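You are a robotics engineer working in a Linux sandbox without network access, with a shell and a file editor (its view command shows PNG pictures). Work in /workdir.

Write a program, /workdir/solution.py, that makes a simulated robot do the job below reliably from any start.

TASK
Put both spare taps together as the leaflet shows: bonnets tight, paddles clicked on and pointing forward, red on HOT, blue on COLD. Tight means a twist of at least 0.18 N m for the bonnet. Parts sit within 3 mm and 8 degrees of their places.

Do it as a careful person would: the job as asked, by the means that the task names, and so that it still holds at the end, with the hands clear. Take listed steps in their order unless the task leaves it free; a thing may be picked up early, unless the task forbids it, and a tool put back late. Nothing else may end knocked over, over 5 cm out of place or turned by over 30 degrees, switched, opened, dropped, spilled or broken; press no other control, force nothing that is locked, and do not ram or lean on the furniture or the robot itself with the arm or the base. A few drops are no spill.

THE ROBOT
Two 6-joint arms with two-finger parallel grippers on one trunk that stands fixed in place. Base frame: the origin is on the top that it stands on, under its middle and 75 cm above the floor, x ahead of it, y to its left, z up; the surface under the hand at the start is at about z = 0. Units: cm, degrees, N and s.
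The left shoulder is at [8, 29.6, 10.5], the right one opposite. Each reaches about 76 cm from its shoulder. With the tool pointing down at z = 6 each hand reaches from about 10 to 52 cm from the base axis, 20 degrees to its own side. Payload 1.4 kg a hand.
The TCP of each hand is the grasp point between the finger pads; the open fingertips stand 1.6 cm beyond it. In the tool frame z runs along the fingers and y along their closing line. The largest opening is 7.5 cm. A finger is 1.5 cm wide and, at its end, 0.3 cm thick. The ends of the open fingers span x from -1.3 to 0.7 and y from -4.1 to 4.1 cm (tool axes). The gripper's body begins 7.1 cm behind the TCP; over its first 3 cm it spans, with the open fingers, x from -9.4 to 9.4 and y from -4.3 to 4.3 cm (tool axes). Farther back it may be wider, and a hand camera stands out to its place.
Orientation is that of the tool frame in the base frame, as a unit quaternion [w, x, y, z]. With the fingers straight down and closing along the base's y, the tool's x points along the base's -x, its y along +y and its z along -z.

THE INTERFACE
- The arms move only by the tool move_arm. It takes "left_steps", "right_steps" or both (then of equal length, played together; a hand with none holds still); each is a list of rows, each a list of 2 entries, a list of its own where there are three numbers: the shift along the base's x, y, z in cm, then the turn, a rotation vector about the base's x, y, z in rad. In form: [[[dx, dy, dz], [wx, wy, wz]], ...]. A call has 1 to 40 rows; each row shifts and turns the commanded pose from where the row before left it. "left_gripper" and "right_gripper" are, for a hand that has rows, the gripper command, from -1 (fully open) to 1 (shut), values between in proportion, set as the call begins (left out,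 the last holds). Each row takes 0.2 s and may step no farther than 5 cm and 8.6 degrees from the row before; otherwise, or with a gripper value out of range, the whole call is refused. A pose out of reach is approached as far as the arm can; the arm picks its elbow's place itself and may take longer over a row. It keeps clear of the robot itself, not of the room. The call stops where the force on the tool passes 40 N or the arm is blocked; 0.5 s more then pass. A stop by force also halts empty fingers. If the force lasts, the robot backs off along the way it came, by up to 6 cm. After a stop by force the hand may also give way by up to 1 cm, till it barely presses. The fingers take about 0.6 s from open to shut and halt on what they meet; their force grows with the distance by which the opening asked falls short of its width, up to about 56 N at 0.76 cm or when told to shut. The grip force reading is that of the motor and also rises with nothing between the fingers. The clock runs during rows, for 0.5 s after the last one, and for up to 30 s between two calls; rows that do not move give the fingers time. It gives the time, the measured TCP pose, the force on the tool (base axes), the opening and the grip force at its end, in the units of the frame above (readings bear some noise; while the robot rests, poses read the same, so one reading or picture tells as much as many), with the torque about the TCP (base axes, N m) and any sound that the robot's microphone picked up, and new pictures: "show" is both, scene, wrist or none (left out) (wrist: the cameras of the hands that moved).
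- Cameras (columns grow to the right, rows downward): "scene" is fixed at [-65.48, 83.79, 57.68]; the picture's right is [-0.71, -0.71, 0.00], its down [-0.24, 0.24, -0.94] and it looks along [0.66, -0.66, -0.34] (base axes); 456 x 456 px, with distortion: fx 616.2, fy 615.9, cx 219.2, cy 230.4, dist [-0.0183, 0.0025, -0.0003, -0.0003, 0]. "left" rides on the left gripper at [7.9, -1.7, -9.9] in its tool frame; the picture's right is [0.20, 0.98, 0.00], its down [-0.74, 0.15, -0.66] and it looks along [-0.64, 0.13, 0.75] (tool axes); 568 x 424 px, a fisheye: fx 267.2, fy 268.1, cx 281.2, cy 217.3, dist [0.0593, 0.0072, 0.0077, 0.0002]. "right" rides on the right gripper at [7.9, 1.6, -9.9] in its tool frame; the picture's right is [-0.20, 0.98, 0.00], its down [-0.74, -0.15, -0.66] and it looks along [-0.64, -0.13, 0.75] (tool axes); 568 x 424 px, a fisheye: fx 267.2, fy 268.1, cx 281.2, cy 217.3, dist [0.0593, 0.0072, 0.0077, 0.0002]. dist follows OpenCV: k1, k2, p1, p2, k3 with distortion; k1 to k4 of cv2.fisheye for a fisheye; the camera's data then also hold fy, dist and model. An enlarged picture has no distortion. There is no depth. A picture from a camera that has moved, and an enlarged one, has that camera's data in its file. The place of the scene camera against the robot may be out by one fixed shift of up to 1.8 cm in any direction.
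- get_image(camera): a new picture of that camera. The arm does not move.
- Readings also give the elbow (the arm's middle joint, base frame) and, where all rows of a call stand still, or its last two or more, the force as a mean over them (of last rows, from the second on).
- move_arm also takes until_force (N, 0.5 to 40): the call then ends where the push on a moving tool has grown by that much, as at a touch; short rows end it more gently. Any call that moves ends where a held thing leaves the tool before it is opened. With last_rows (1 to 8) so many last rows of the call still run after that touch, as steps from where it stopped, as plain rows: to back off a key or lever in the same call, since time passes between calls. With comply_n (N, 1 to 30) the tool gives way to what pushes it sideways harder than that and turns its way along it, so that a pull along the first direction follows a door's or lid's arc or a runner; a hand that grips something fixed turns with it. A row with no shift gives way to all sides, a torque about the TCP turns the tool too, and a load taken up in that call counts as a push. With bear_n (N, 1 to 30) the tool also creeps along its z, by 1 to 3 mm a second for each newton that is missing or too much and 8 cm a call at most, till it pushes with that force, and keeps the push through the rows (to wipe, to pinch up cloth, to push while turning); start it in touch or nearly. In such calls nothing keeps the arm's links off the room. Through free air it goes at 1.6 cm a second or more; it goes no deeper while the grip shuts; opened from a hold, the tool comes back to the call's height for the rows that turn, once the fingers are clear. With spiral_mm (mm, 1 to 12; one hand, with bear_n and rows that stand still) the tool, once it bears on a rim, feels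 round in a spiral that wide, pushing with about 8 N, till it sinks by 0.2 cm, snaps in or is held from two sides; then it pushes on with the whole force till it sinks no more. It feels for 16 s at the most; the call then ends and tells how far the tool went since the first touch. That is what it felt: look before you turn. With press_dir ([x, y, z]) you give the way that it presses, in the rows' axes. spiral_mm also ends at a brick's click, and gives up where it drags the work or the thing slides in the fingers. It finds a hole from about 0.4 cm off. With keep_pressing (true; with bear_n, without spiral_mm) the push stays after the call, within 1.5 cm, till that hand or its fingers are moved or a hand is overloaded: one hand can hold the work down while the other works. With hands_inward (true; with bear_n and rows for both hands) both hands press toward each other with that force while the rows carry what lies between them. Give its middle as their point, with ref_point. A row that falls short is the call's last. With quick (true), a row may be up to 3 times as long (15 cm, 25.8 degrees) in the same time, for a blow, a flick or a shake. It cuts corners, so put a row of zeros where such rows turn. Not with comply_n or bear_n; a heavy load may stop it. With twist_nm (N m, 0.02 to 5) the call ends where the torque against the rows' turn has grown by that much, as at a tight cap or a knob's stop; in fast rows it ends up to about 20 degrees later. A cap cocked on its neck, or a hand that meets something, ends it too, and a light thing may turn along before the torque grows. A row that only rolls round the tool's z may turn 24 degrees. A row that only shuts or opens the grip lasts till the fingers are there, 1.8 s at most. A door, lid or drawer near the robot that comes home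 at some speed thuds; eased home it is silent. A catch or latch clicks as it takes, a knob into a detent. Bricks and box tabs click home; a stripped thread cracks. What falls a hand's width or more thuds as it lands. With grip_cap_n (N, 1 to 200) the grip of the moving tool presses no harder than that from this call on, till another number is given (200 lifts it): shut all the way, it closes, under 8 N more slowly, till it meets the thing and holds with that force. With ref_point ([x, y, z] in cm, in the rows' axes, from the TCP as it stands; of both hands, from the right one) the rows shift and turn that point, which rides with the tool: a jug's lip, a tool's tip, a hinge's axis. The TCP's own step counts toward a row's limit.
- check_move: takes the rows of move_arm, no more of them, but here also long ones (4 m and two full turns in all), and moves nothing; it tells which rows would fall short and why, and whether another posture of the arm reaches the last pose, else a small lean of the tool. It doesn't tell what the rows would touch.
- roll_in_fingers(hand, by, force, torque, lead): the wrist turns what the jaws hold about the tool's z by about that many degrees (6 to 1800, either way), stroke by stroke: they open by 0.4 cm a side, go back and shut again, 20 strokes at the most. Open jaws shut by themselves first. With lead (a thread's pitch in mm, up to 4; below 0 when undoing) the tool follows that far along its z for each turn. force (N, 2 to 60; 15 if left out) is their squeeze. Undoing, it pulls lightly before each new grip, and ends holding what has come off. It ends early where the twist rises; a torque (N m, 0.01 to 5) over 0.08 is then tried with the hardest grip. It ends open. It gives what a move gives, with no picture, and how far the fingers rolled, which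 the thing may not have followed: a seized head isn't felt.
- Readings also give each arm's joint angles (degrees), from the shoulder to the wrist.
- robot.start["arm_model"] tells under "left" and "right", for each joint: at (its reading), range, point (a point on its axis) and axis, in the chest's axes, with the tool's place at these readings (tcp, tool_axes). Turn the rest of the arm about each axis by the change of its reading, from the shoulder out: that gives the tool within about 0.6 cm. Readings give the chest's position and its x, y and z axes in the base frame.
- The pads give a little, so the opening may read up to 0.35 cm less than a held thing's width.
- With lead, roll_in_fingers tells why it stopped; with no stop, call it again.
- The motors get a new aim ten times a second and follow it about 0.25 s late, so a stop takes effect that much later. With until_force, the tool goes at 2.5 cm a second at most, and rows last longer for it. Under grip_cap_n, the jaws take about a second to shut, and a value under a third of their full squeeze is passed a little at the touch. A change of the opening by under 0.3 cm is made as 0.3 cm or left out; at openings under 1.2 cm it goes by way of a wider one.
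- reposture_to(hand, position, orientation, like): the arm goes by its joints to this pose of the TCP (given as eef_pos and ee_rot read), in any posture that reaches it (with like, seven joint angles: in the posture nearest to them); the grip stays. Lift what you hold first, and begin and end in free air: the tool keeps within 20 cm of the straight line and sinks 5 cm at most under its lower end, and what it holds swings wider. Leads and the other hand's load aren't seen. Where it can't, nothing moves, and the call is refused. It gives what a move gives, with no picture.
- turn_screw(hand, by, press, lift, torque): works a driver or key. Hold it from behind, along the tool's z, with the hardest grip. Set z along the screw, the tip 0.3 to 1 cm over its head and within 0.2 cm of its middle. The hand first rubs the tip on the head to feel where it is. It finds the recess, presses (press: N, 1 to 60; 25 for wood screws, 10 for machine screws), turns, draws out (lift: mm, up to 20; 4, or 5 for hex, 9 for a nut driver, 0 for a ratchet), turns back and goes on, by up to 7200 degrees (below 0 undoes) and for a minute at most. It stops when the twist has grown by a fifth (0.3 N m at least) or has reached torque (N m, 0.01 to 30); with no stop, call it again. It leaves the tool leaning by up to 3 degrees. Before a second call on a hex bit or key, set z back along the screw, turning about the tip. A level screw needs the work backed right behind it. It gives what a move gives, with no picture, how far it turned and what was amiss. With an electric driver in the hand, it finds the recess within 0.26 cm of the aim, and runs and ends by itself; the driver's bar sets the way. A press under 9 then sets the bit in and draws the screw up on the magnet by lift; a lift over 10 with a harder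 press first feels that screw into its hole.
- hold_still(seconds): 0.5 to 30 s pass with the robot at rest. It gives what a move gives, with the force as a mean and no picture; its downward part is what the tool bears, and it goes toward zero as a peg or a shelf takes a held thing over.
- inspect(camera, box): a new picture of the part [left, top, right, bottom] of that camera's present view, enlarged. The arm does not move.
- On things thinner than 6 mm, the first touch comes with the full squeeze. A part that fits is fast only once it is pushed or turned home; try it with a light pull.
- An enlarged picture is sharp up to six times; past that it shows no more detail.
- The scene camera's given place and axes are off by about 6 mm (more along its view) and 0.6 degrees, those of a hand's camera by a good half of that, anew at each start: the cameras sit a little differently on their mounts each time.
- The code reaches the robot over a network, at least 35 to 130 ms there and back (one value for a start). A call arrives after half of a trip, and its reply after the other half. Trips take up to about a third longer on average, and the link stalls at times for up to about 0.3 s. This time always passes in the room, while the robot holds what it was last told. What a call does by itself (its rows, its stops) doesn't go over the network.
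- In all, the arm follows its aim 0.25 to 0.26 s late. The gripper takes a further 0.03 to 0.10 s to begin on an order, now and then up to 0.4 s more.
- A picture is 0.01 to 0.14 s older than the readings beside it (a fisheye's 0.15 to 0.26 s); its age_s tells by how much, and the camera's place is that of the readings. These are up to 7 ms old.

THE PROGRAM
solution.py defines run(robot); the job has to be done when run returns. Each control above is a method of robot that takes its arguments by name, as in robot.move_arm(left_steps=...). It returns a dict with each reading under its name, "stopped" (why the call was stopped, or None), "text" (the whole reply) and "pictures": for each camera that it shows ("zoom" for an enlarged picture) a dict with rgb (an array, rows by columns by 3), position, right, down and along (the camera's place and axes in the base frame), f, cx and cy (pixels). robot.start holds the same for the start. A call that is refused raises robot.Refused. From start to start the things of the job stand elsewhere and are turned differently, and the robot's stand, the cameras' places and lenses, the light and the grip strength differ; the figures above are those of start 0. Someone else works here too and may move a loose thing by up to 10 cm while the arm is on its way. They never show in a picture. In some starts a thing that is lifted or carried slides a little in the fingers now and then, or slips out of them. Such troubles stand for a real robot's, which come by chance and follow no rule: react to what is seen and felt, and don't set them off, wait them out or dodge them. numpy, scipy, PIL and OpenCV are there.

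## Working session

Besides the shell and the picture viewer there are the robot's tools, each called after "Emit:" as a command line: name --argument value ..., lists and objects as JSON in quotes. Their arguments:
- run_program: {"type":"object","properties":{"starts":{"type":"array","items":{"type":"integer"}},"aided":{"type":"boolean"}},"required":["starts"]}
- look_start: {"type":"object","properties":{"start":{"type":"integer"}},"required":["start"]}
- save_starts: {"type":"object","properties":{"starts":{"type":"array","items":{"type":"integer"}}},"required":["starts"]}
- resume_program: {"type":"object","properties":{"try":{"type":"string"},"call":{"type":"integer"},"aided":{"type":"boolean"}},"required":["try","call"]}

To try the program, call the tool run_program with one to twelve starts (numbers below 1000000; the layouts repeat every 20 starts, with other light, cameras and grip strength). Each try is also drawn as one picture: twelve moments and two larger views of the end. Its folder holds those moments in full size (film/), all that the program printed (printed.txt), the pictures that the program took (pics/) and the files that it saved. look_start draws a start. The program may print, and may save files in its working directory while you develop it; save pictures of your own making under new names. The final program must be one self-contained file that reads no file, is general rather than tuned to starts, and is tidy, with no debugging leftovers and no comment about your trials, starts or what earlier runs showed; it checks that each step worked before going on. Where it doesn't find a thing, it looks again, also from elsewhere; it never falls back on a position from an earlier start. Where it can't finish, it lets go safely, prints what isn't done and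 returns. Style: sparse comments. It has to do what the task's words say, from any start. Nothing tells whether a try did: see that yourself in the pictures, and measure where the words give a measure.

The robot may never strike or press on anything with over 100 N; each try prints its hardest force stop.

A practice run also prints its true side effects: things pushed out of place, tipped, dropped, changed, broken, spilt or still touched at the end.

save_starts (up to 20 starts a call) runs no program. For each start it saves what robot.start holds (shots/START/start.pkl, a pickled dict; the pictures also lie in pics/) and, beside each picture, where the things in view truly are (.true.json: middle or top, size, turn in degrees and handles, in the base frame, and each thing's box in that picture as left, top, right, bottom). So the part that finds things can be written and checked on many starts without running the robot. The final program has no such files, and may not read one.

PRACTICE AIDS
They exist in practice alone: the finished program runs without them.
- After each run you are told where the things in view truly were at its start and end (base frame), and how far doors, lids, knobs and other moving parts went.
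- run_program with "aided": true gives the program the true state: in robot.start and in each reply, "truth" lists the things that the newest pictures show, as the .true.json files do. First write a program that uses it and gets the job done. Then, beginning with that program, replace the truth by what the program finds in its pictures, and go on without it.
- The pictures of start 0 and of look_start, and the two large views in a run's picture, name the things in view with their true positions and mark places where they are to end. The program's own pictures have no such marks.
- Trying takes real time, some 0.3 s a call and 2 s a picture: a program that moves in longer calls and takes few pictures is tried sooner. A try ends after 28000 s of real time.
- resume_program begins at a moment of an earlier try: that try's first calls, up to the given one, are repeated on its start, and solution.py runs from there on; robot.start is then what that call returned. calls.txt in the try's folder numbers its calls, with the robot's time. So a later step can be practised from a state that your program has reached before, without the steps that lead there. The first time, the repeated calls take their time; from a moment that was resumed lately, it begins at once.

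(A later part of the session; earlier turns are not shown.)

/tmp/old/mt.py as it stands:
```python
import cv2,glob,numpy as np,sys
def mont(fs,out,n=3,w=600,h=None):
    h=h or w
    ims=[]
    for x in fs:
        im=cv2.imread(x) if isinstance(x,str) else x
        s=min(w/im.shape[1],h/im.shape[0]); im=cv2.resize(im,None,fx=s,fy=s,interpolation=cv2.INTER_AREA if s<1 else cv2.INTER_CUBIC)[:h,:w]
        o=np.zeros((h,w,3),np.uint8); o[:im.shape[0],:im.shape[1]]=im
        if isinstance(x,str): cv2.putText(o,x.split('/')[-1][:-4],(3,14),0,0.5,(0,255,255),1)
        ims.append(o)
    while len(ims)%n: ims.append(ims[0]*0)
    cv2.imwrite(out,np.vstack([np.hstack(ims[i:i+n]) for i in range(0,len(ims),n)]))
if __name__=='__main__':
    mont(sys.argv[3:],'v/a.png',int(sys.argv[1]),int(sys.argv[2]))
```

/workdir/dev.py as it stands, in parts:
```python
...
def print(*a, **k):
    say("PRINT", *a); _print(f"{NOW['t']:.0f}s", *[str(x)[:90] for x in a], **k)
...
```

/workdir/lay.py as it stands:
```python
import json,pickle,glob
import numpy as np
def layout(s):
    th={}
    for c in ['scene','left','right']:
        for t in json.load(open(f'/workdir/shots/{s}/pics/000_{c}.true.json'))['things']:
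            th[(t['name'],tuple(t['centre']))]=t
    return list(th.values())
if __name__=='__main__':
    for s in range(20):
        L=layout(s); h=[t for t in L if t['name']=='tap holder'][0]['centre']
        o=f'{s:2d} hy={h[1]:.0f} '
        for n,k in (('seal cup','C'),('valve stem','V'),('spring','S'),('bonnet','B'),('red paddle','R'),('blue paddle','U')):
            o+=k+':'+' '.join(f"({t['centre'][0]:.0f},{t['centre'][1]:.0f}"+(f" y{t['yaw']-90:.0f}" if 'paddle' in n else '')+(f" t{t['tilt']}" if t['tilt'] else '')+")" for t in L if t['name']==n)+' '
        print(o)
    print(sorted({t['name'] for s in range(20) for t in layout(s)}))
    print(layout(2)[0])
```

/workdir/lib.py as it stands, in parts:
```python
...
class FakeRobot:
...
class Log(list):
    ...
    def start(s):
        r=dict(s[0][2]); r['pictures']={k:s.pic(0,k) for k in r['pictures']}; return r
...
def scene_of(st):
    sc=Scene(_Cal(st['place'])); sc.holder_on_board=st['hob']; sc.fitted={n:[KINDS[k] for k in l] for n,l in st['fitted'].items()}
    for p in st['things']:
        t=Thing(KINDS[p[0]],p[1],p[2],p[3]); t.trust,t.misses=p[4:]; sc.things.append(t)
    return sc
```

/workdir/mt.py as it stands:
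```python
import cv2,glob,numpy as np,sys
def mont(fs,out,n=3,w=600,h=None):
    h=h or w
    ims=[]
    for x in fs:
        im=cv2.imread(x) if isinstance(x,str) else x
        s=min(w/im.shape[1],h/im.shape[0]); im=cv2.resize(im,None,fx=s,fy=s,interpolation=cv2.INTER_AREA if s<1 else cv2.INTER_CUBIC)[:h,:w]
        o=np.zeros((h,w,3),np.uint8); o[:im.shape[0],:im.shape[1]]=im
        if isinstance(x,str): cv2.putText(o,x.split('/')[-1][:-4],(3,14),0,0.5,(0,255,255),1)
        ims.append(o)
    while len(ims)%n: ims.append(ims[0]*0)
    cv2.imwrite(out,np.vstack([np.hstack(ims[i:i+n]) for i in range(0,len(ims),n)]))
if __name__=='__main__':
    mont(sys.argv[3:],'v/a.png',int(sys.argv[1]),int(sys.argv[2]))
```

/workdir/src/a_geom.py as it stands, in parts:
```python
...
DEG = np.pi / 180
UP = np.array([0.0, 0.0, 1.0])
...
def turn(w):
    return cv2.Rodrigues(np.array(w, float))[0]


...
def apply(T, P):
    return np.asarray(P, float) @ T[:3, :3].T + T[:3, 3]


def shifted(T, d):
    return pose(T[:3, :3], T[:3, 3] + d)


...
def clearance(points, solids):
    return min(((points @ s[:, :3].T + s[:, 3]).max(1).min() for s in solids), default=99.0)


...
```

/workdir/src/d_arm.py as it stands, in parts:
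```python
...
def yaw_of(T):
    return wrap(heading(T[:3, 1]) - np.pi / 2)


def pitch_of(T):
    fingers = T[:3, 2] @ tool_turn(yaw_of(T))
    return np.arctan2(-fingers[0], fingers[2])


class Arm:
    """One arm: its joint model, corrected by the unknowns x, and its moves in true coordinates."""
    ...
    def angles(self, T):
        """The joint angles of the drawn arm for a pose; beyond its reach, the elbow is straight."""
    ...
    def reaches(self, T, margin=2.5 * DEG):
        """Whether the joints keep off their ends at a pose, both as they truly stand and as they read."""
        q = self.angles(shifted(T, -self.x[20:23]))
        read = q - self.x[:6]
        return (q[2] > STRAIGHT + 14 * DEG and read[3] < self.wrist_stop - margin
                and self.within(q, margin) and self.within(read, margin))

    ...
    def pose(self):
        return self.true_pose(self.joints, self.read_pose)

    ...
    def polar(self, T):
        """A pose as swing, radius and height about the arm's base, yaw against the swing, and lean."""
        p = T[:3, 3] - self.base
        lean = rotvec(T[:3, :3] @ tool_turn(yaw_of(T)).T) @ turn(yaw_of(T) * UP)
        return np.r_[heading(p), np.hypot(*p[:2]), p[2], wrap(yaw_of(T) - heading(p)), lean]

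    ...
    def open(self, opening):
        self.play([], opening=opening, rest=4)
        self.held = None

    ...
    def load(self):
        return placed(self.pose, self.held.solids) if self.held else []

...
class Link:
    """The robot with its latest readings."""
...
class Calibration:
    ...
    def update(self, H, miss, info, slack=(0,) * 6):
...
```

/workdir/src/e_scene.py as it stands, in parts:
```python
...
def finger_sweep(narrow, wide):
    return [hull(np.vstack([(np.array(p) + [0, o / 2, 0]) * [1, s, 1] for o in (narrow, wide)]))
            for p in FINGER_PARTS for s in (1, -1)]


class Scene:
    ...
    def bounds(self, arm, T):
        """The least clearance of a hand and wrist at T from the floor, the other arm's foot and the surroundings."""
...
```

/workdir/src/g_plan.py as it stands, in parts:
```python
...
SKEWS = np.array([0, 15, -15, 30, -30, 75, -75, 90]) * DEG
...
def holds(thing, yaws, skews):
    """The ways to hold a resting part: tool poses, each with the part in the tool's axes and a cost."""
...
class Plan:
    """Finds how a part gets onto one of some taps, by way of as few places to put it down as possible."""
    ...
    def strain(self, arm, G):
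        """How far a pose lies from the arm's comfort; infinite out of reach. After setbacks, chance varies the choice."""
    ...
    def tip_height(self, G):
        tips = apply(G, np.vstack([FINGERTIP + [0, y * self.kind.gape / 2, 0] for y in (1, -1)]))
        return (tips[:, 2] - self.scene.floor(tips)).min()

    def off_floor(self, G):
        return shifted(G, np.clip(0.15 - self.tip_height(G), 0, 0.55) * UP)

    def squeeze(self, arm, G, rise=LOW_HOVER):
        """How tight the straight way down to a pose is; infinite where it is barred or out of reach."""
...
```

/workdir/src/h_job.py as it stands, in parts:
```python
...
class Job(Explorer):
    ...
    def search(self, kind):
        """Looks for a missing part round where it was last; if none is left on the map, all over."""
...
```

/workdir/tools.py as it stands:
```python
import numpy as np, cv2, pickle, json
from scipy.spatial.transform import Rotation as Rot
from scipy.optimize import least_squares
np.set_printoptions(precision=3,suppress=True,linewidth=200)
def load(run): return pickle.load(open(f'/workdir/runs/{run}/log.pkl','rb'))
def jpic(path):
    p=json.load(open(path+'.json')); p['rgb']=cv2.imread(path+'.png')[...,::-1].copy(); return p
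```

```bash
cd /workdir && cat > t91.py <<'EOF'
from lib import *
import sys
L=Log('035_start379')
st=pickle.load(open(L.dir+'/ck447.pkl','rb'))
link=Link(FakeRobot(L.start())); arms=[Arm(link,n) for n in ('right','left')]
link.last.update(st['last'])
for a,x in zip(arms,st['x']): a.x=x
arm=arms[1]
print('base',arm.base,'x shift',arm.x[20:26],'off',arm.x[:6]/DEG)
for t in st['things']: print(t[0],np.round(t[1][:3,3],2),np.round(t[1][:3,0],2),np.round(t[1][:3,2],2))
for i in range(448,467):
    n,k,r=L[i]
    if n!='check_move': continue
    rows=list(k.values())[0]; T=arm.read_pose; out=[]
    for s,w in rows:
        T=pose(turn(np.array(w))@T[:3,:3],T[:3,3]+s); out.append(T)
    G=out[1]; c=arm.polar(G)
    import re
    m=re.search(r'row ([\d, ]+) \(row \d: .*short by ([\d.]+) cm and ([\d.]+)',r['text'])
    print(i,np.round(G[:3,3],1),'yaw %.0f pitch %.0f'%(yaw_of(G)/DEG,pitch_of(G)/DEG),'r %.1f swing %.0f roll %.0f'%(c[1],c[0]/DEG,c[3]/DEG),np.round(arm.angles(G)/DEG),m.groups())
EOF
timeout 100 python3 t91.py; cat src/b_shapes.py | sed -n 1,170p
```

```text
base [ 6. 30.  0.] x shift [ 0.368  0.883 -0.506 -0.186 -0.01   0.002] off [ 1.029 -0.622  0.361 -0.803 -0.532  5.728]
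blue paddle [15.66 22.96 -0.15] [ 0.37  0.93 -0.  ] [-0.01  0.01  1.  ]
448 [15.7 22.7  2.2] yaw -117 pitch -1 r 12.1 swing -37 roll -80 [ 56. -26. 149.  59.  90. -61.] ('2, 3, 4', '4.6', '0.0')
449 [15.7 22.6  2.4] yaw -116 pitch -16 r 12.2 swing -37 roll -79 [ 68. -13. 145.  61. 100. -48.] ('2, 3, 4', '2.4', '0.0')
450 [15.6 22.8  2.3] yaw -116 pitch 15 r 12.0 swing -37 roll -80 [ 37. -35. 151.  61.  76. -79.] ('1, 2, 3, 4', '3.3', '23.0')
451 [15.6 22.4  2.6] yaw -116 pitch -32 r 12.3 swing -38 roll -78 [ 76.   4. 139.  65. 107. -37.] ('2, 3, 4', '3.2', '0.0')
452 [15.5 22.9  2.2] yaw -116 pitch 30 r 11.9 swing -37 roll -79 [  14.  -32.  151.   66.   60. -103.] ('1, 2, 3, 4', '4.0', '28.0')
453 [15.6 22.8  2.2] yaw -102 pitch -1 r 12.0 swing -37 roll -65 [ 53. -24. 147.  58.  90. -49.] ('2, 3, 4', '3.7', '0.0')
454 [14.4 22.4  2.1] yaw 64 pitch 1 r 11.3 swing -42 roll 105 [ 20. -35. 152.  64.  91.  84.] ('1, 2, 3, 4', '5.1', '12.0')
455 [15.7 22.6  2.2] yaw -132 pitch -1 r 12.2 swing -37 roll -94 [ 58. -29. 150.  61.  90. -73.] ('2, 3, 4', '4.3', '0.0')
456 [15.7 22.7  2.4] yaw -101 pitch -16 r 12.1 swing -37 roll -64 [ 62.  -9. 142.  61.  98. -38.] ('2, 3, 4', '0.6', '0.0')
457 [15.6 22.9  2.2] yaw -101 pitch 14 r 11.9 swing -36 roll -65 [ 37. -37. 152.  58.  77. -63.] ('1, 2, 3, 4', '2.7', '18.0')
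458 [14.4 22.5  2.3] yaw 64 pitch -15 r 11.3 swing -42 roll 106 [ -1. -28. 153.  62.  77.  62.] ('1, 2, 3, 4', '4.6', '11.0')
459 [14.5 22.4  2.3] yaw 64 pitch 16 r 11.4 swing -42 roll 105 [ 43. -30. 149.  68. 105. 107.] ('1, 2, 3, 4', '5.2', '13.0')
460 [15.6 22.5  2.4] yaw -131 pitch -16 r 12.2 swing -38 roll -93 [ 73. -18. 148.  61. 102. -57.] ('2, 3, 4', '3.1', '0.0')
461 [15.6 22.7  2.3] yaw -131 pitch 15 r 12.1 swing -37 roll -94 [ 37. -33. 150.  64.  75. -94.] ('1, 2, 3, 4', '0.5', '4.0')
462 [15.7 22.5  2.6] yaw -101 pitch -32 r 12.3 swing -38 roll -63 [ 68.   8. 135.  67. 104. -30.] ('3, 4', '1.5', '5.0')
463 [15.4 23.   2.2] yaw -101 pitch 30 r 11.8 swing -37 roll -64 [ 15. -40. 154.  63.  60. -86.] ('1, 2, 3, 4', '3.8', '24.0')
464 [15.6 22.4  2.5] yaw -131 pitch -32 r 12.2 swing -38 roll -92 [ 84.  -1. 144.  63. 111. -44.] ('2, 3, 4', '3.5', '0.0')
465 [14.5 22.6  2.3] yaw 49 pitch 16 r 11.3 swing -41 roll 90 [ 43. -32. 150.  66. 106.  92.] ('1, 2, 3, 4', '4.6', '8.0')
466 [14.5 22.3  2.1] yaw 79 pitch 1 r 11.5 swing -42 roll 121 [ 21. -38. 153.  66.  91. 100.] ('1, 2, 3, 4', '5.6', '17.0')

# ---------------------------------------------------------------- shapes
# An edge sample is a row of point, tangent and kind. The side that is lighter, redder or bluer
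# lies to the left of the tangent. A TEXTURE sample has a sure direction but no sure place.

LIGHT, RED, BLUE, ANY, TEXTURE = range(5)


def line(a, b, n, kind=ANY):
    a, b = np.array(a, float), np.array(b, float)
    t = 0.04 + 0.92 * (np.arange(n) + 0.5) / n
    return np.c_[a + t[:, None] * (b - a), np.tile(unit(b - a), (n, 1)), np.full(n, kind)]


def chain(corners, step, kind=ANY):
    corners = np.array(corners, float)
    return np.vstack([line(a, b, int(norm(b - a) / step) + 1, kind) for a, b in zip(corners, corners[1:])])


def rectangle(x0, x1, y0, y1, z, step, kind):
    return chain([(x0, y0, z), (x1, y0, z), (x1, y1, z), (x0, y1, z), (x0, y0, z)], step, kind)


def ring(r, z, step=0.12, kind=ANY, way=1):
    n = int(2 * np.pi * r / step)
    a = np.arange(n) * 2 * np.pi / n
    c, s = np.cos(a), np.sin(a)
    return np.c_[r * c, r * s, z + 0 * a, -way * s, way * c, 0 * a, np.full(n, kind)]


def moved(T, edges):
    return np.c_[apply(T, edges[:, :3]), edges[:, 3:6] @ T[:3, :3].T, edges[:, 6]]


class Shape:
    """Fixed edges, round walls (radius, foot, top) about z, and further solids."""
    wiry, blur = False, 1.5

    def __init__(self, edges, walls=(), solids=()):
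        self.fixed = np.vstack(edges)
        self.walls = walls
        self.solids = [cylinder(*w) for w in walls] + list(solids)

    def edges(self, eye):
        end_on = np.abs(self.fixed[:, 3:6] @ unit(eye)) > 0.87
        found, far = [self.fixed[self.wiry | ~end_on]], np.hypot(eye[0], eye[1])
        for r, z0, z1 in self.walls:
            if far > 1.5 * r:
                for a in heading(eye) + np.array([1, -1]) * np.arccos(r / far):
                    x, y = r * np.cos(a), r * np.sin(a)
                    found.append(chain([(x, y, z0), (x, y, z1)], 0.12))
        found = np.vstack(found)
        return found[~hidden(found[:, :3], eye, self.solids, -0.025)]


class Hollow(Shape):
    """A round shape whose lining shows only through its mouths, of a radius and at two heights."""

    def __init__(self, edges, walls, solids, lining, radius, mouths):
        super().__init__(edges, walls, solids)
        self.lining, self.radius, self.mouths = np.vstack(lining), radius, mouths

    def edges(self, eye):
        sight = eye - self.lining[:, :3]
        exits = self.lining[:, :3] + sight * ((np.clip(eye[2], *self.mouths) - self.lining[:, 2]) / sight[:, 2])[:, None]
        return np.vstack([super().edges(eye), self.lining[norm(exits[:, :2]) < self.radius]])


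class Coil(Hollow):
    """Wire wound about z, which shows as a texture."""
    wiry, blur = True, 1.0

    def __init__(self, outer, inner, length):
        turns = np.linspace(0.1, length - 0.08, 8)
        edges = [ring(outer, z, 0.12, ANY if z in turns[[0, -1]] else TEXTURE) for z in turns]
        edges += [ring(inner + 0.04, z) for z in (0.02, length)]
        lining = [ring(inner, z, 0.12, TEXTURE) for z in turns]
        super().__init__(edges, [(outer, turns[0], turns[-1])], [], lining, inner - 0.03, (0, length))


class Squeezed(Shape):
    """A soft shape, narrowed along its y."""

    def __init__(self, shape, share):
        self.shape, self.scale = shape, np.array([1, min(share, 1), 1])

    def edges(self, eye):
        found = self.shape.edges(eye / self.scale)
        return np.c_[found[:, :3] * self.scale, unit(found[:, 3:6] * self.scale), found[:, 6]]


class Landmarks(Shape):
    """The board's outline and some marks on it, sampled evenly as seen from the eye."""

    def edges(self, eye):
        outline = BOARD.copy()
        outline[((eye - outline[:, :3]) * np.cross(UP, outline[:, 3:6])).sum(1) > 0, 2] = 0.05
        found = np.vstack([outline, self.fixed])
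        sight = found[:, :3] - eye
        span = MARK_STEP * norm(np.cross(found[:, 3:6], unit(sight))) / norm(sight)
        found = found[np.diff(np.floor(np.cumsum(span) / 0.022), prepend=0) > 0]
        return found[~hidden(found[:, :3], eye, self.solids, -0.025)]


def round_shape(rings, walls):
    return Shape([ring(*r) for r in rings], walls)


BOARD_TOP, PLATE_TOP = 0.5, 1.6
RIM = 7.12
TAPS = {"HOT": np.array([-0.215, 5.0, 0]), "COLD": np.array([-0.215, -5.0, 0])}
HOLDER_SOLIDS = [box(-5, 5, -10, 10, 0, PLATE_TOP - 0.08), box(2.9, 3.8, -8.5, 8.5, 0, 5.85)] + [
    solid for x, y, _ in TAPS.values()
    for solid in (cylinder(1.35, 4.2, RIM, x, y), cylinder(1.65, 5.75, 6.05, x, y),
                  cylinder(0.55, 2.6, 4.2, x, y), box(x, 3, y - 0.7, y + 0.7, 4.2, 5.6))]
TAP_WALL = [solid for a in np.arange(12) * np.pi / 6 for solid in placed(pose(turn(a * UP)), [box(1.05, 1.3, -0.35, 0.35, 4.2, 7.05)])]
MARK_STEP = 0.2
LABELS = np.vstack([rectangle(-4.595, -2.765, 2.19, 7.795, PLATE_TOP, MARK_STEP, RED),
                    rectangle(-4.595, -2.765, -7.795, -2.19, PLATE_TOP, MARK_STEP, BLUE)])
BOARD = rectangle(-12.445, 12.47, 28.915, -28.915, 0.4, MARK_STEP, LIGHT)
TAG = rectangle(-12.075, -10.85, -6.0, 6.0, BOARD_TOP, MARK_STEP, LIGHT)

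FINGER = np.array([(0.70, 0.30, 1.35), (0.74, 0.757, -1.31), (0.78, 2.22, -4.85),
                   (0.65, 0.0, 1.45), (-0.58, -0.035, 1.26), (-4.31, 0.15, -3.06)])
FINGER_PARTS = [
    [(0.66, 0, 1.55), (0.68, 0.28, 1.55), (-0.56, 0, 1.55), (-0.56, 0.28, 1.55),
     (0.74, 0.03, -1.3), (0.74, 0.76, -1.3), (-2.85, 0.08, -1.3), (-2.85, 0.6, -1.3)],
    [(0.74, 0.03, -1.3), (0.74, 0.76, -1.3), (-2.85, 0.08, -1.3), (-2.85, 0.6, -1.3),
     (0.78, 0.2, -4.85), (0.78, 2.22, -4.85), (-6.2, 0.2, -4.85), (-6.2, 1.2, -4.85)],
    [(0.8, 0.2, -4.85), (0.8, 2.3, -4.85), (-6.2, 0.2, -4.0), (-9.4, 0.2, -4.85), (-9.4, 0.8, -4.85),
     (0.8, 0.2, -7.1), (0.8, 2.3, -7.1), (-9.4, 0.2, -6), (-9.4, 0.8, -6)]]
FINGER_SOLIDS = {s: [hull(np.array(p) * [1, s, 1]) for p in FINGER_PARTS] for s in (1, -1)}
PALM = box(-9.4, 1.1, -4.5, 4.5, -10, -5.8)


def hand_solids(opening):
    return [PALM] + [solid for s in (1, -1) for solid in placed(pose(p=(0, s * opening / 2, 0)), FINGER_SOLIDS[s])]


def finger_outline(opening):
    """The outline of the open fingers as the hand's own camera sees it."""
    found = []
    for s in (1, -1):
        tip, kink, root, pad, heel, back = (FINGER + [0, opening / 2, 0]) * [1, s, 1]
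        for corners in ((tip, kink, root), (back, heel, pad)):
            found.append(chain(corners[::s], 0.12, LIGHT))
        found.append(line(*[pad + [0, s * 0.02, 0], pad + [0, s * 0.08, 0]][::s], 4, LIGHT))
    return Shape(found)


def paddle_shape():
    top = np.array([(0.6, -0.6, 1.38), (2.6, -1.7, 1.0), (4.99, -1.385, 0.43),
                    (4.99, 1.385, 0.43), (2.6, 1.7, 1.0), (0.6, 0.6, 1.38)])
    low = top - 0.37 * UP
    edges = [ring(0.9, 0.108), ring(0.9, 1.5), ring(0.8, 1.6), chain(top, 0.14), chain(low, 0.14), chain(top[[1, 4]], 0.2)]
    return Shape(edges, [(0.9, 0.108, 1.5)], [hull(np.vstack([top[i], low[i]])) for i in ([0, 1, 4, 5], [1, 2, 3, 4])])


CUP = Hollow([ring(0.75, 0), ring(0.953, 0.2), ring(0.953, 0.62, 0.06, TEXTURE), ring(0.953, 1.95), ring(0.903, 2), ring(0.62, 2)],
             [(0.953, 0.2, 1.95)], [cylinder(0.75, 0, 0.3), cylinder(0.903, 1.8, 2)], [ring(0.5, 1.88)], 0.62, (-99, 2))
STEM = round_shape([(0.85, 1.17), (0.85, 1.42), (0.3, 4.29), (0.2, 4.395), (0.46, 0.1)],
                   [(0.85, 1.17, 1.42), (0.3, 1.42, 4.29), (0.46, 0.1, 1.17)])
SPRING = Coil(0.595, 0.46, 1.42)
BONNET = round_shape([(1.38, 0.04), (1.69, 0.02), (1.695, 2.55), (1.645, 2.61), (0.373, 2.575),
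                      (0.373, 2.575, 0.06, TEXTURE), (1.69, 2.28, 0.1, TEXTURE)], [(1.69, 0.02, 2.55)])
PADDLE = paddle_shape()
TAP = round_shape([(0.993, 7.0), (1.116, RIM), (1.299, RIM), (1.351, 7.07), (1.548, 5.926), (1.601, 5.876),
                   (1.601, 5.675), (1.349, 4.234)], [(1.351, 5.926, 7.0), (1.601, 5.675, 5.876), (1.349, 4.234, 5.675)])
SOCKET = round_shape([(1.0, 0.0), (1.0, 0.82), (0.5, 0.82)], [(1.0, 0.0, 0.82)])
PEG = round_shape([(0.3, 0.0), (0.3, 0.6)], [(0.3, 0.0, 0.6)])
```

```bash
cd /workdir && cat src/e_scene.py; cat t19.py; python3 lay.py | head -40
```

```text
# ---------------------------------------------------------------- the scene

def skin(walls):
    """Points all over round walls."""
    return np.vstack([ring(r, z, 0.3)[:, :3] for r, z0, z1 in walls for z in np.linspace(z0, z1, int((z1 - z0) / 0.6) + 2)])


class Kind:
    """A sort of thing. leans are those of its axis in the ways that it can rest; it rights itself from topple.

    The fingers hold it, width apart and with force, at the first of grips when it stands and at the second when it lies.
    Going onto a tap, its foot passes the height entry, halts at aim for the last looks, is safe to let go below
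    guided, is lowered to release, and ends at seat.
    """

    def __init__(self, name, shape, tint, leans=(0,), topple=18, width=0.0, force=0, grips=(0, 0), heights=(0,) * 5):
        self.name, self.shape, self.tint = name, shape, tint
        self.leans, self.topple = np.array(leans) * DEG, topple * DEG
        self.width, self.force, self.grips = width, force, grips
        self.entry, self.aim, self.guided, self.release, self.seat = heights
        self.round, self.firm = shape is not PADDLE, shape not in (CUP, SPRING)
        edges = shape.fixed[:, :3]
        self.height = edges[:, 2].max()
        self.middle = (edges.min(0) + edges.max(0)) / 2
        self.radius = norm(edges - self.middle).max()
        self.skin = np.vstack([skin(shape.walls), edges[::3], (0, 0, 0)])
        self.least = 0.26 if shape.wiry else 0.55
        self.gape = max(2.2, width + 1.1)

    def resting(self, R, point):
        """Its pose, turned by R, with its middle over a point and its lowest spot at that point's height."""
        return pose(R, point - np.r_[(R @ self.middle)[:2], (self.skin @ R[2]).min()])

    def settled(self, R, point):
        """Its pose once it has tipped from R into the nearest way to rest."""
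        lean = angle(R[:, 2], UP)
        tip = self.leans[np.abs(self.leans - lean).argmin()] - lean
        return self.resting(turn(tip * unit(np.cross(UP, R[:, 2]))) @ R, point)

    def postures(self, lean):
        span = 15 if self.round and np.sin(lean) < 0.1 else 180 if self.shape.wiry else 360
        return [turn(yaw * DEG * UP) @ turn([0, lean, 0]) for yaw in range(0, span, 15)]


KINDS = {kind.name: kind for kind in (
    Kind("seal cup", CUP, "orange", (0, 90, 180), 18, 1.9, 12, (1.6, 1.15), (RIM, 7.5, 6.65, 6.2, 4.7)),
    Kind("valve stem", STEM, "plain", (0, 100.7), 6, 0.6, 15, (3.15, 3.0), (RIM, 7.0, 5.95, 5.4, 5.55)),
    Kind("spring", SPRING, "plain", (0, 90), 18, 1.2, 8, (1.0, 1.0), (9.95, 10.3, 8.5, 7.3, 6.95)),
    Kind("bonnet", BONNET, "plain", (0, 90, 180), 18, 3.35, 25, (1.35, 1.4), (9.95, 8.4, 7.15, 6.6, 6.02)),
    Kind("red paddle", PADDLE, "red", (0, 164.4), 18, 1.8, 50, (0.72, 0.8), (9.95, 10.3, 9.15, 8.6, 8.7)),
    Kind("blue paddle", PADDLE, "blue", (0, 164.4), 18, 1.8, 50, (0.72, 0.8), (9.95, 10.3, 9.15, 8.6, 8.7)))}
STUDS = [(kind, pose(p=(-7.47, s * y, BOARD_TOP))) for s in (1, -1)
         for kind, y in ((Kind("socket", SOCKET, "green"), 19.45), (Kind("peg", PEG, "green"), 24.95))]


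class Thing:
    """score is how well its edges met a picture's on average; evidence also counts how many did, trust all sightings."""

    def __init__(self, kind, T, score=1.0, evidence=0.0):
        self.kind, self.T, self.score, self.evidence = kind, T, score, evidence
        self.trust, self.misses = evidence, 0

    @property
    def middle(self):
        return apply(self.T, self.kind.middle)

    @property
    def solids(self):
        return placed(self.T, self.kind.shape.solids)

    def same(self, other):
        return self.kind is other.kind and norm(self.middle - other.middle) < 0.8 + self.kind.radius / 2


def strongest(things):
    return max(filter(None, things), key=lambda thing: thing.evidence, default=None)


HOLDER_SKIN = np.vstack(
    [rectangle(-5, 5, -10, 10, z, 0.5, ANY)[:, :3] for z in (1.0, PLATE_TOP)]
    + [rectangle(2.9, 3.8, -8.5, 8.5, z, 0.5, ANY)[:, :3] for z in np.linspace(2.5, 5.85, 5)]
    + [at + np.vstack([skin([(1.35, 4.2, RIM), (1.65, 5.75, 6.05), (0.55, 2.6, 4.2)]),
                       rectangle(1.3, 3, -0.7, 0.7, 5.6, 0.4, ANY)[:, :3]]) for at in TAPS.values()])
BOARD_SKIN = rectangle(-12.5, 12.5, -28.95, 28.95, BOARD_TOP, 0.35, ANY)[:, :3]
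CAMERA = np.array([(7.9 - 0.65 * a + 0.76 * b, y, -9.95 + 0.76 * a + 0.65 * b)
                   for a in (1.0, -2.6) for b in (1.4, -1.4) for y in (3.3, -3.3)])
STALK = np.array(list(itertools.product((-7.5, 0), (-2.9, 2.9), (-10, -15))))
PALM_CORNERS = np.array(list(itertools.product((-9.4, 1.1), (-4.5, 4.5), (-10, -4.85))))
BODY = [PALM, hull(CAMERA), hull(np.vstack([STALK, CAMERA[4:]]))]
# What the arms keep off, in the board's axes: the leaning leaflet, the dispenser, its paddles, the wall.
KEEP_OFF = [hull([(x, y, z) for y in (-99, 99) for z in (0, 60) for x in (13.3 + 0.45 * z, 99)]),
            box(14.7, 99, 19.5, 99, -9, 99), box(12.5, 99, 28.5, 47.5, 17.5, 99), box(-99, 99, -99, -62, -9, 99)]
HOVER, LOW_HOVER = 4.5, 3.0


@functools.cache
def finger_sweep(narrow, wide):
    return [hull(np.vstack([(np.array(p) + [0, o / 2, 0]) * [1, s, 1] for o in (narrow, wide)]))
            for p in FINGER_PARTS for s in (1, -1)]


class Scene:
    """What is known to stand on the table."""

    def __init__(self, calibration):
        self.calibration = calibration
        self.holder_on_board = np.eye(4)
        self.things = []
        self.ghosts = []  # sightings that a closer look did not bear out
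        self.fitted = {name: [] for name in TAPS}

    @property
    def board(self):
        return self.calibration.board

    @property
    def holder(self):
        return self.board @ self.holder_on_board

    def tap(self, name):
        return self.holder @ pose(p=TAPS[name])

    def on_robot(self, points):
        """Which points of the table lie under the trunk or the arms' feet."""
        x, y = points[..., 0], np.abs(points[..., 1])
        return (x < 6.5) | ((x < 10.8) & (np.abs(y - 30) < 11))

    def seat(self, kind, name, height=None):
        return self.tap(name) @ pose(turn(np.pi * UP), (0, 0, kind.seat if height is None else height))

    def built(self):
        return [Thing(kind, self.seat(kind, name)) for name in TAPS for kind in self.fitted[name]]

    def lacking(self, kind):
        taps = {"red paddle": ["HOT"], "blue paddle": ["COLD"]}.get(kind.name, TAPS)
        return [name for name in taps if kind not in self.fitted[name]]

    def enter(self, thing, close):
        """Adds a sighting. It replaces what was thought to be there if it is from close by or clearer."""
        if thing.score < thing.kind.least + 0.15 and any(map(thing.same, self.ghosts)):
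            return
        twins = [t for t in self.things if thing.same(t) or norm(t.middle - thing.middle) < 1.0]
        best = thing if close else strongest([thing, *twins])
        same = [t for t in (thing, *twins) if t.kind is best.kind]
        best.trust, best.misses = sum(t.trust for t in same), max(t.misses for t in same)
        self.things = [t for t in self.things if t not in twins] + [best]

    def likeliest(self, kind, count):
        things = [t for t in self.things if t.kind is kind and t.misses < 3]
        return sorted(things, key=lambda t: -t.trust / (1 + t.misses))[:count]

    def loose(self):
        """The things on the map, less the faint ones beyond the number that is left of their kind."""
        return [t for t in self.things if t.score > t.kind.least + 0.2 or t in self.likeliest(t.kind, len(self.lacking(t.kind)))]

    def studs(self):
        return [Thing(kind, self.board @ T) for kind, T in STUDS]

    def landmarks(self):
        return Landmarks([TAG, moved(self.holder_on_board, LABELS)], solids=placed(self.holder_on_board, HOLDER_SOLIDS[1:]))

    def blocks(self):
        """The holder and what is fitted to it, as solids."""
        return placed(self.holder, HOLDER_SOLIDS) + [s for thing in self.built() for s in thing.solids]

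    def mouth(self, name, tap):
        """A tap's open body and what is fitted to it, as solids."""
        parts = [placed(shifted(tap, kind.seat * UP), kind.shape.solids) for kind in self.fitted[name]]
        return sum(parts, placed(tap, TAP_WALL))

    def obstacles(self, skip=None):
        things = [t for t in self.loose() + self.built() + self.studs() if t is not skip]
        fixed = [apply(self.holder, HOLDER_SKIN), apply(self.board, BOARD_SKIN)]
        return np.vstack(fixed + [apply(t.T, t.kind.skin) for t in things])

    def floor(self, points, grow=0.0):
        on_board = np.all(np.abs(apply(inv(self.board), points)[..., :2]) < np.add((12.5, 28.95), grow), -1)
        on_holder = np.all(np.abs(apply(inv(self.holder), points)[..., :2]) < np.add((5, 10), grow), -1)
        return np.where(on_holder, PLATE_TOP, BOARD_TOP * on_board)

    def grounded(self, point):
        return np.r_[point[:2], self.floor(point)]

    def bounds(self, arm, T):
        """The least clearance of a hand and wrist at T from the floor, the other arm's foot and the surroundings."""
        wrist = apply(T, WRIST)
        across = unit(np.cross(UP, wrist - arm.base))
        motor = wrist + 9.3 * unit(np.cross(T[:3, 2], across))
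        corners = np.vstack([apply(T, np.vstack([PALM_CORNERS, CAMERA])),
                             [motor + 3 * d for d in (across, -across, T[:3, 2], -T[:3, 2])]])
        return min(clearance(apply(inv(self.board), corners), KEEP_OFF), (corners[:, 2] - self.floor(corners, 0.5)).min() - 0.3,
                   norm(corners[:, :2] - arm.base[:2] * [1, -1]).min() - 8)

    def room(self, arm, T, points, fingers, load=()):
        """The least clearance of a hand at T, and of its load, from the points and the bounds."""
        room, near = min(self.bounds(arm, T), 2.0), apply(inv(T), points)
        near = near[(np.abs(near[:, 1]) < 7) & (np.abs(near[:, 0]) < 13) & (near[:, 2] < 8)]
        if not len(near):
            return room
        return min(room, clearance(near, [*fingers, *load]), clearance(near, BODY) - 0.4)

    def above(self, arm, T, rise=HOVER):
        """A pose raised by rise, or as far as the arm's reach and the bounds allow."""
        least = min(self.bounds(arm, T), 0.3) - 0.01
        raised = (shifted(T, d * UP) for d in np.arange(rise, 0, -0.3))
        return next((U for U in raised if arm.reaches(U, DEG) and self.bounds(arm, U) >= least), T)
from fake import *
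import sys,time
def setup(n):
    j=Job(Fake(n)); L=layout(n); h=[t for t in L if t['name']=='tap holder'][0]['centre']
    j.calibration.place=np.r_[h[:2],0]
    for a in j.arms: a.x[:]=0
    for t in L:
        if t['name'] in KINDS:
            K=KINDS[t['name']]; c=np.array(t['centre'],float)
            R=turn((t['yaw']-90)*DEG*UP) if not K.round else np.eye(3)
            if t['tilt']>45: R=turn([-np.pi/2,0,0])
            T=pose(R,c-R@([2.05,0,.8] if not K.round else [0,0,K.height/2]))
            if K.round and t['tilt']<45: T[2,3]=j.scene.floor(c)
            if not K.round: T[2,3]=max(j.scene.floor(T[:3,3]),T[2,3])
            if not any(o.kind is K and norm(o.T[:3,3]-T[:3,3])<.5 for o in j.scene.things): j.scene.things.append(Thing(K,T))
    return j
def show(s): 
    c=s.arm.polar(s.G); return f"{s.arm.name[0].upper()}(r{c[1]:.0f} ro{c[3]/DEG:.0f} p{pitch_of(s.G)/DEG:.0f})"
if __name__=='__main__':
  for n in map(int,sys.argv[1:]):
    j=setup(n); sc=j.scene; o=f'{n}: '; t00=time.time(); worst=0
    for K in KINDS.values():
        for _ in range(2 if K.round else 1):
            taps=[t for t in TAPS if K not in sc.fitted[t] and (K.round or (t=='HOT')==('red' in K.name))]
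            t0=time.time(); th=[t for t in sc.things if t.kind is K]; best=None
            if not th: continue
            for relays in range(3):
                for t in th:
                    P=Plan(sc,j.arms,K,taps,t); s=P.pickup(None,t,relays)
                    if s and (not best or s.cost<best[0].cost): best=(s,t,P,relays)
                if best and best[0].cost<4.5+4*relays: break
            worst=max(worst,time.time()-t0)
            if not best: o+=f'{K.name} FAIL; '; sc.things.remove(th[0]); sc.fitted[taps[0]].append(K); continue
            s,t,P,relays=best; o+=K.name[:2]+f' {s.cost:.1f} '
            while True:
                nx=P.onward(s.arm,s.held,relays); o+=show(s)+'>'+(show(nx) if relays or abs(pitch_of(nx.G))>.1 else '')
                if not relays: break
                T=nx.G@s.held.T; lean=K.leans[np.abs(K.leans-angle(T[:3,2],UP)).argmin()]
                if lean==0: T=K.resting(align(T[:3,2],UP)@T[:3,:3],sc.grounded(apply(T,K.middle)))
                relays-=1; s=P.pickup(None,Thing(K,T),relays)
                if not s: o+='LOST'; nx=nx._replace(tap=taps[0]); break
            o+=nx.tap[0]+'; '; sc.things.remove(t); sc.fitted[nx.tap].append(K)
    print(o,f'[{time.time()-t00:.0f}s worst {worst:.0f} checks {j.link.robot.checks}]',flush=True)
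 0 hy=2 C:(18,-1) (24,-17) V:(17,34) (17,-16) S:(27,32 t90) (18,3) B:(33,17) (30,-13) R:(30,-22 y-102) U:(32,29 y-13) 
 1 hy=2 C:(18,10) (17,-15) V:(16,22) (20,-9) S:(25,23) (19,5) B:(30,17) (33,-14) R:(26,-24 y-28) U:(30,32 y-199 t7) 
 2 hy=-8 C:(20,3) (33,-34) V:(17,24) (27,-34) S:(19,19) B:(29,10) (31,-26) R:(19,-10 y-236) U:(34,21 y89 t7) 
 3 hy=-8 C:(18,-7) (17,3) V:(40,24) (22,-21) S:(24,13) (31,-28) B:(32,9) (32,-22) R:(28,-33 y-65) U:(22,27 y13) 
 4 hy=-8 C:(18,3) (26,-23) V:(18,26) S:(17,14) (22,-29) B:(31,10) (30,-23) R:(32,-32 y-265) U:(30,22 y-203 t7) 
 5 hy=2 C:(25,17) (21,17) V:(23,27) (28,-17) S:(35,26) (16,-19) B:(30,20) (30,-13) R:(19,-13 y-64) U:(20,38 y63) 
 6 hy=-8 C:(20,9) (18,-9) V:(22,26) (18,-22) S:(16,16) (24,-24) B:(30,9) (33,-26) R:(20,-30 y-180) U:(26,29 y-90) 
 7 hy=2 C:(17,8) (23,-14) V:(33,36) (19,-23) S:(17,37) (17,2) B:(29,17) (30,-13) R:(31,-19 y17) U:(27,25 y86) 
 8 hy=-8 C:(28,-22) (23,-25) V:(22,16) (26,-30) S:(24,20) (20,-30) B:(32,10) (32,-25) R:(19,-15 y-259) U:(30,20 y-112 t5) 
 9 hy=-8 C:(26,-24) (21,-14) V:(34,20) (22,-25) S:(24,14) B:(34,10) (30,-23) R:(32,-32 y-20) U:(15,16 y-269 t7) 
10 hy=2 C:(20,10) (21,1) V:(25,25) (22,-21) S:(35,28) (17,-13) B:(29,16) (30,-13) R:(30,-24 y-108) U:(28,34 y-237 t5) 
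11 hy=2 C:(18,-15) (24,-23) V:(17,30) (31,-23) S:(32,26) (20,-9) B:(34,18) (30,-13) R:(19,-23 y-87) U:(26,26 y-171) 
12 hy=-13 C:(18,4) (20,-38) V:(25,21) (24,-34) S:(39,20) (26,-31) B:(29,3) (32,-28) R:(29,-38 y-62) U:(26,12 y-262) 
13 hy=-8 C:(19,-4) (26,6) V:(17,13) (23,-29) S:(27,14) B:(33,7) (30,-23) R:(28,-30 y-69) U:(30,19 y-262 t5) 
14 hy=-23 C:(20,-17) V:(26,15) (24,-42) S:(27,3) B:(30,-8) (34,-41) R:(32,-46 y-180) U:(18,9 y3) 
15 hy=-23 C:(19,-21) (26,-47) V:(25,1) (20,-33) S:(30,14) (25,-41) B:(28,-9) (30,-40) R:(32,-46 y-180) U:(22,13 y78) 
16 hy=2 C:(17,2) (19,-7) V:(27,28) (19,-23) S:(34,29) (18,-15) B:(28,16) (31,-12) R:(27,-19 y-107) U:(21,33 y-244 t6) 
17 hy=-8 C:(21,-1) (17,4) V:(18,22) (21,-18) S:(32,18) (24,-22) B:(30,7) (30,-22) R:(27,-31 y-148) U:(26,19 y-78) 
18 hy=12 C:(17,22) (20,18) V:(25,33) (20,-12) S:(16,45) B:(29,26) (29,-6) R:(32,-12 y-180) U:(33,42 y69 t7) 
19 hy=-8 C:(21,-7) (17,-2) V:(32,15) (21,-3) S:(18,15) (17,-33) B:(32,10) (33,-22) R:(30,-33 y78) U:(15,25 y70) 
['blue cold water paddle', 'blue paddle', 'bonnet', 'dispenser plug', 'drip tray', 'drip tray grille', 'grey and yellow cloth', 'leaflet', 'red hot water paddle', 'red paddle', 'seal cup', 'spring', 'tap holder', 'tap kit board', 'valve stem', 'water dispenser']
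{'name': 'seal cup', 'centre': [19.8, 2.9, 1.5], 'size': [1.9, 1.9, 2.0], 'yaw': -84.0, 'tilt': 0, 'foot_top_z': [0.5, 2.5]}
```

```bash
cd /workdir && cat fake.py; cat > t92.py <<'EOF'
from lib import *
import sys
L=Log('035_start379')
st=pickle.load(open(L.dir+'/ck447.pkl','rb'))
link=Link(FakeRobot(L.start())); arms=[Arm(link,n) for n in ('right','left')]
link.last.update(st['last'])
for a,x in zip(arms,st['x']): a.x=x
sc=scene_of(st); t=sc.things[0]; K=t.kind
P=Plan(sc,arms,K,['COLD'],t)
arm=arms[0]
print(arm.range/DEG)
for G,held,cost in holds(t,[],SKEWS):
    q=arm.angles(shifted(G,-arm.x[20:23]))/DEG
    if q[2]>14:
        own=clearance(apply(held.T,K.skin),finger_sweep(K.width+.05,K.gape))
        G=P.off_floor(G)
        print('yaw %.0f pitch %.0f'%(yaw_of(G)/DEG,pitch_of(G)/DEG),np.round(q),arm.reaches(G),'own %.2f'%own,'sq %.1f'%P.squeeze(arm,G),'bounds %.1f'%sc.bounds(arm,G),'tip %.2f'%P.tip_height(G),'strain %.1f'%P.strain(arm,G), arm.reaches(shifted(G,3*UP)))
EOF
timeout 100 python3 t92.py
```

```text
from lib import *
from lay import layout
np.set_printoptions(precision=2,suppress=True,linewidth=200)
class Fake:
    class Refused(Exception): pass
    def __init__(s,n):
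        s.start=pickle.load(open(f'/workdir/shots/{n}/start.pkl','rb')); s.state={k:v for k,v in s.start.items()}; s.t=0
        lk=Link(s); s.m={h:Arm(lk,h) for h in SIDE}; s.lk=lk
        for a in s.m.values(): a.x[:]=0
        s.checks=0
    def move_arm(s,**k):
        for h,a in s.m.items():
            if h+'_steps' in k:
                T=a.read_pose
                for d,w in k[h+'_steps']:
                    assert norm(d)<=5 and norm(w)<=8.6*DEG
                    T=pose(turn(w)@T[:3,:3],T[:3,3]+d); s.t+=.2
                q=a.solve(T)
                j=np.zeros(7); j[JOINTS]=q/DEG
                s.lk.last.update({h+'_joint angles':j,h+'_eef_pos':T[:3,3],h+'_ee_rot':np.roll(Rotation.from_matrix(T[:3,:3]).as_quat(),1)})
                if h+'_gripper' in k: s.lk.last[h+'_opening']=(1-k[h+'_gripper'])*3.75
        s.t+=.6; s.lk.last['time_s']=round(s.t,1)
        return dict(s.lk.last,stopped=None,text='')
    def check_move(s,**k):
        s.checks+=1
        for h,a in s.m.items():
            if h+'_steps' in k:
                T=a.read_pose; assert len(k[h+'_steps'])<=40
                for d,w in k[h+'_steps']:
                    T=pose(turn(w)@T[:3,:3],T[:3,3]+d)
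                    c=apply(T,(7.9,-1.6*a.side,-9.95))-a.base; w=apply(T,(-4.4,0,-16.6))-a.base; u=unit(w*[1,1,0])
                    if c@u<9.2 and abs(np.cross(u,c)[2])<5.5 and c[2]<22 or np.hypot(*c[:2])<6.5: return dict(text="body")
        return dict(text='every row is in reach')
    def inspect(s,camera,box): return dict(s.lk.last,pictures={'zoom':s.start['pictures'][camera]})
    def get_image(s,camera): return dict(s.lk.last,pictures={camera:s.start['pictures'][camera]})
def job_at(run,upto,L=None):
    L=L or Log(run); f=Fake(0); f.start=L.start(); f.lk=Link(f); f.m={h:Arm(f.lk,h) for h in SIDE}
    job=Job(f); arms={a.name:a for a in job.arms}
    for i,(n,k,r) in enumerate(L[:upto+1]):
        if n in('note','refused','check_move','start'): continue
        for lk in (job.link,f.lk): lk.last.update({a:b for a,b in r.items() if a not in('pictures','view')})
        m=r.get('view')
        if m:
            a=arms[m['arm']]; a.x[:len(m['x'])]=m['x']; a.held=m['held'] and Thing(KINDS[m['held'][0]],m['held'][1])
            if m['state']: st=m['state']
    for a in f.m.values(): a.x[:]=0
    sc=scene_of(st); job.calibration.place=st['place']; job.scene.things=sc.things; job.scene.fitted=sc.fitted; job.scene.holder_on_board=st['hob']
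    return job
[[-148.  173.]
 [ -88.  118.]
 [   2.  175.]
 [ -88.   88.]
 [   2.  178.]
 [-118.  118.]]
yaw -112 pitch 0 [  81.   55.   49.   77.   90. -168.] False own 0.04 sq inf bounds -1.4 tip 0.16 strain inf False
yaw -97 pitch 0 [ 79.  54.  49.  77.  90. 176.] False own 0.03 sq inf bounds -1.0 tip 0.16 strain inf False
yaw -127 pitch 0 [  82.   56.   46.   78.   90. -151.] False own 0.02 sq inf bounds -2.7 tip 0.16 strain inf False
yaw -82 pitch 0 [ 78.  55.  48.  77.  90. 160.] False own -0.21 sq inf bounds -2.8 tip 0.16 strain inf False
yaw -142 pitch -0 [  83.   59.   40.   81.   90. -135.] False own -0.23 sq inf bounds -3.8 tip 0.16 strain inf False
yaw -112 pitch -15 [  82.   39.   82.   46.   94. -167.] False own 0.04 sq inf bounds -0.6 tip 0.15 strain inf False
yaw -97 pitch -15 [ 79.  38.  82.  45.  89. 176.] False own 0.01 sq inf bounds -1.0 tip 0.15 strain inf False
yaw -127 pitch -15 [  85.   41.   77.   49.   98. -150.] False own -0.06 sq inf bounds -2.9 tip 0.15 strain inf False
yaw -82 pitch -15 [ 76.  39.  80.  47.  85. 158.] False own -0.29 sq inf bounds -2.8 tip 0.15 strain inf False
yaw -142 pitch -15 [  87.   45.   70.   55.  101. -133.] False own -0.23 sq inf bounds -4.9 tip 0.15 strain inf False
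yaw -112 pitch -31 [  83.   30.  104.   15.   98. -167.] False own 0.04 sq inf bounds 0.1 tip 0.15 strain inf False
yaw -97 pitch -31 [ 78.  30. 106.  14.  88. 176.] False own -0.14 sq inf bounds -0.5 tip 0.15 strain inf False
yaw -127 pitch -31 [  87.   33.   99.   22.  107. -150.] False own -0.08 sq inf bounds -0.4 tip 0.15 strain inf False
yaw -82 pitch -31 [ 74.  31. 102.  18.  78. 158.] False own -0.32 sq inf bounds -0.7 tip 0.15 strain inf False
yaw -142 pitch -31 [  91.   39.   88.   32.  114. -132.] False own -0.23 sq inf bounds -2.8 tip 0.15 strain inf False
yaw 68 pitch 15 [80. 65. 29. 72. 93. 11.] False own 0.04 sq inf bounds -0.4 tip 0.15 strain inf False
yaw 83 pitch 15 [80. 64. 29. 71. 89. -4.] True own -0.09 sq inf bounds -2.2 tip 0.15 strain 2.7 False
yaw 53 pitch 15 [80. 67. 25. 75. 97. 26.] False own -0.07 sq inf bounds -0.2 tip 0.15 strain inf False
yaw 98 pitch 15 [ 79.  66.  27.  73.  86. -18.] False own -0.33 sq inf bounds -3.9 tip 0.15 strain inf False
yaw 68 pitch 30 [81. 42. 73. 35. 97. 11.] True own 0.04 sq inf bounds -1.2 tip 0.15 strain 2.8 True
yaw 83 pitch 30 [79. 42. 74. 34. 88. -4.] True own 0.02 sq inf bounds -2.1 tip 0.15 strain 2.7 True
yaw 53 pitch 30 [ 82.  44.  70.  39. 104.  25.] True own -0.07 sq inf bounds -2.8 tip 0.15 strain 2.9 True
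yaw 98 pitch 30 [ 78.  43.  72.  37.  80. -18.] True own -0.29 sq inf bounds -2.9 tip 0.15 strain 2.8 True
yaw 38 pitch 30 [ 84.  48.  63.  47. 111.  41.] True own -0.23 sq inf bounds -4.3 tip 0.15 strain 3.0 True
yaw 68 pitch 46 [ 82.  32.  99.   5. 100.   9.] True own 0.03 sq inf bounds -1.0 tip 0.15 strain 2.7 True
yaw 83 pitch 46 [ 79.  31. 100.   3.  87.  -3.] True own 0.03 sq inf bounds -1.2 tip 0.15 strain 2.7 True
yaw 53 pitch 46 [ 85.  34.  94.  11. 113.  23.] True own -0.04 sq inf bounds -0.6 tip 0.15 strain 2.9 True
yaw 98 pitch 46 [ 76.  32.  97.   7.  74. -17.] True own -0.21 sq inf bounds -0.8 tip 0.15 strain 2.8 True
yaw 38 pitch 46 [ 88.  38.  86.  22. 123.  39.] True own -0.23 sq inf bounds -2.8 tip 0.15 strain 3.0 True
```

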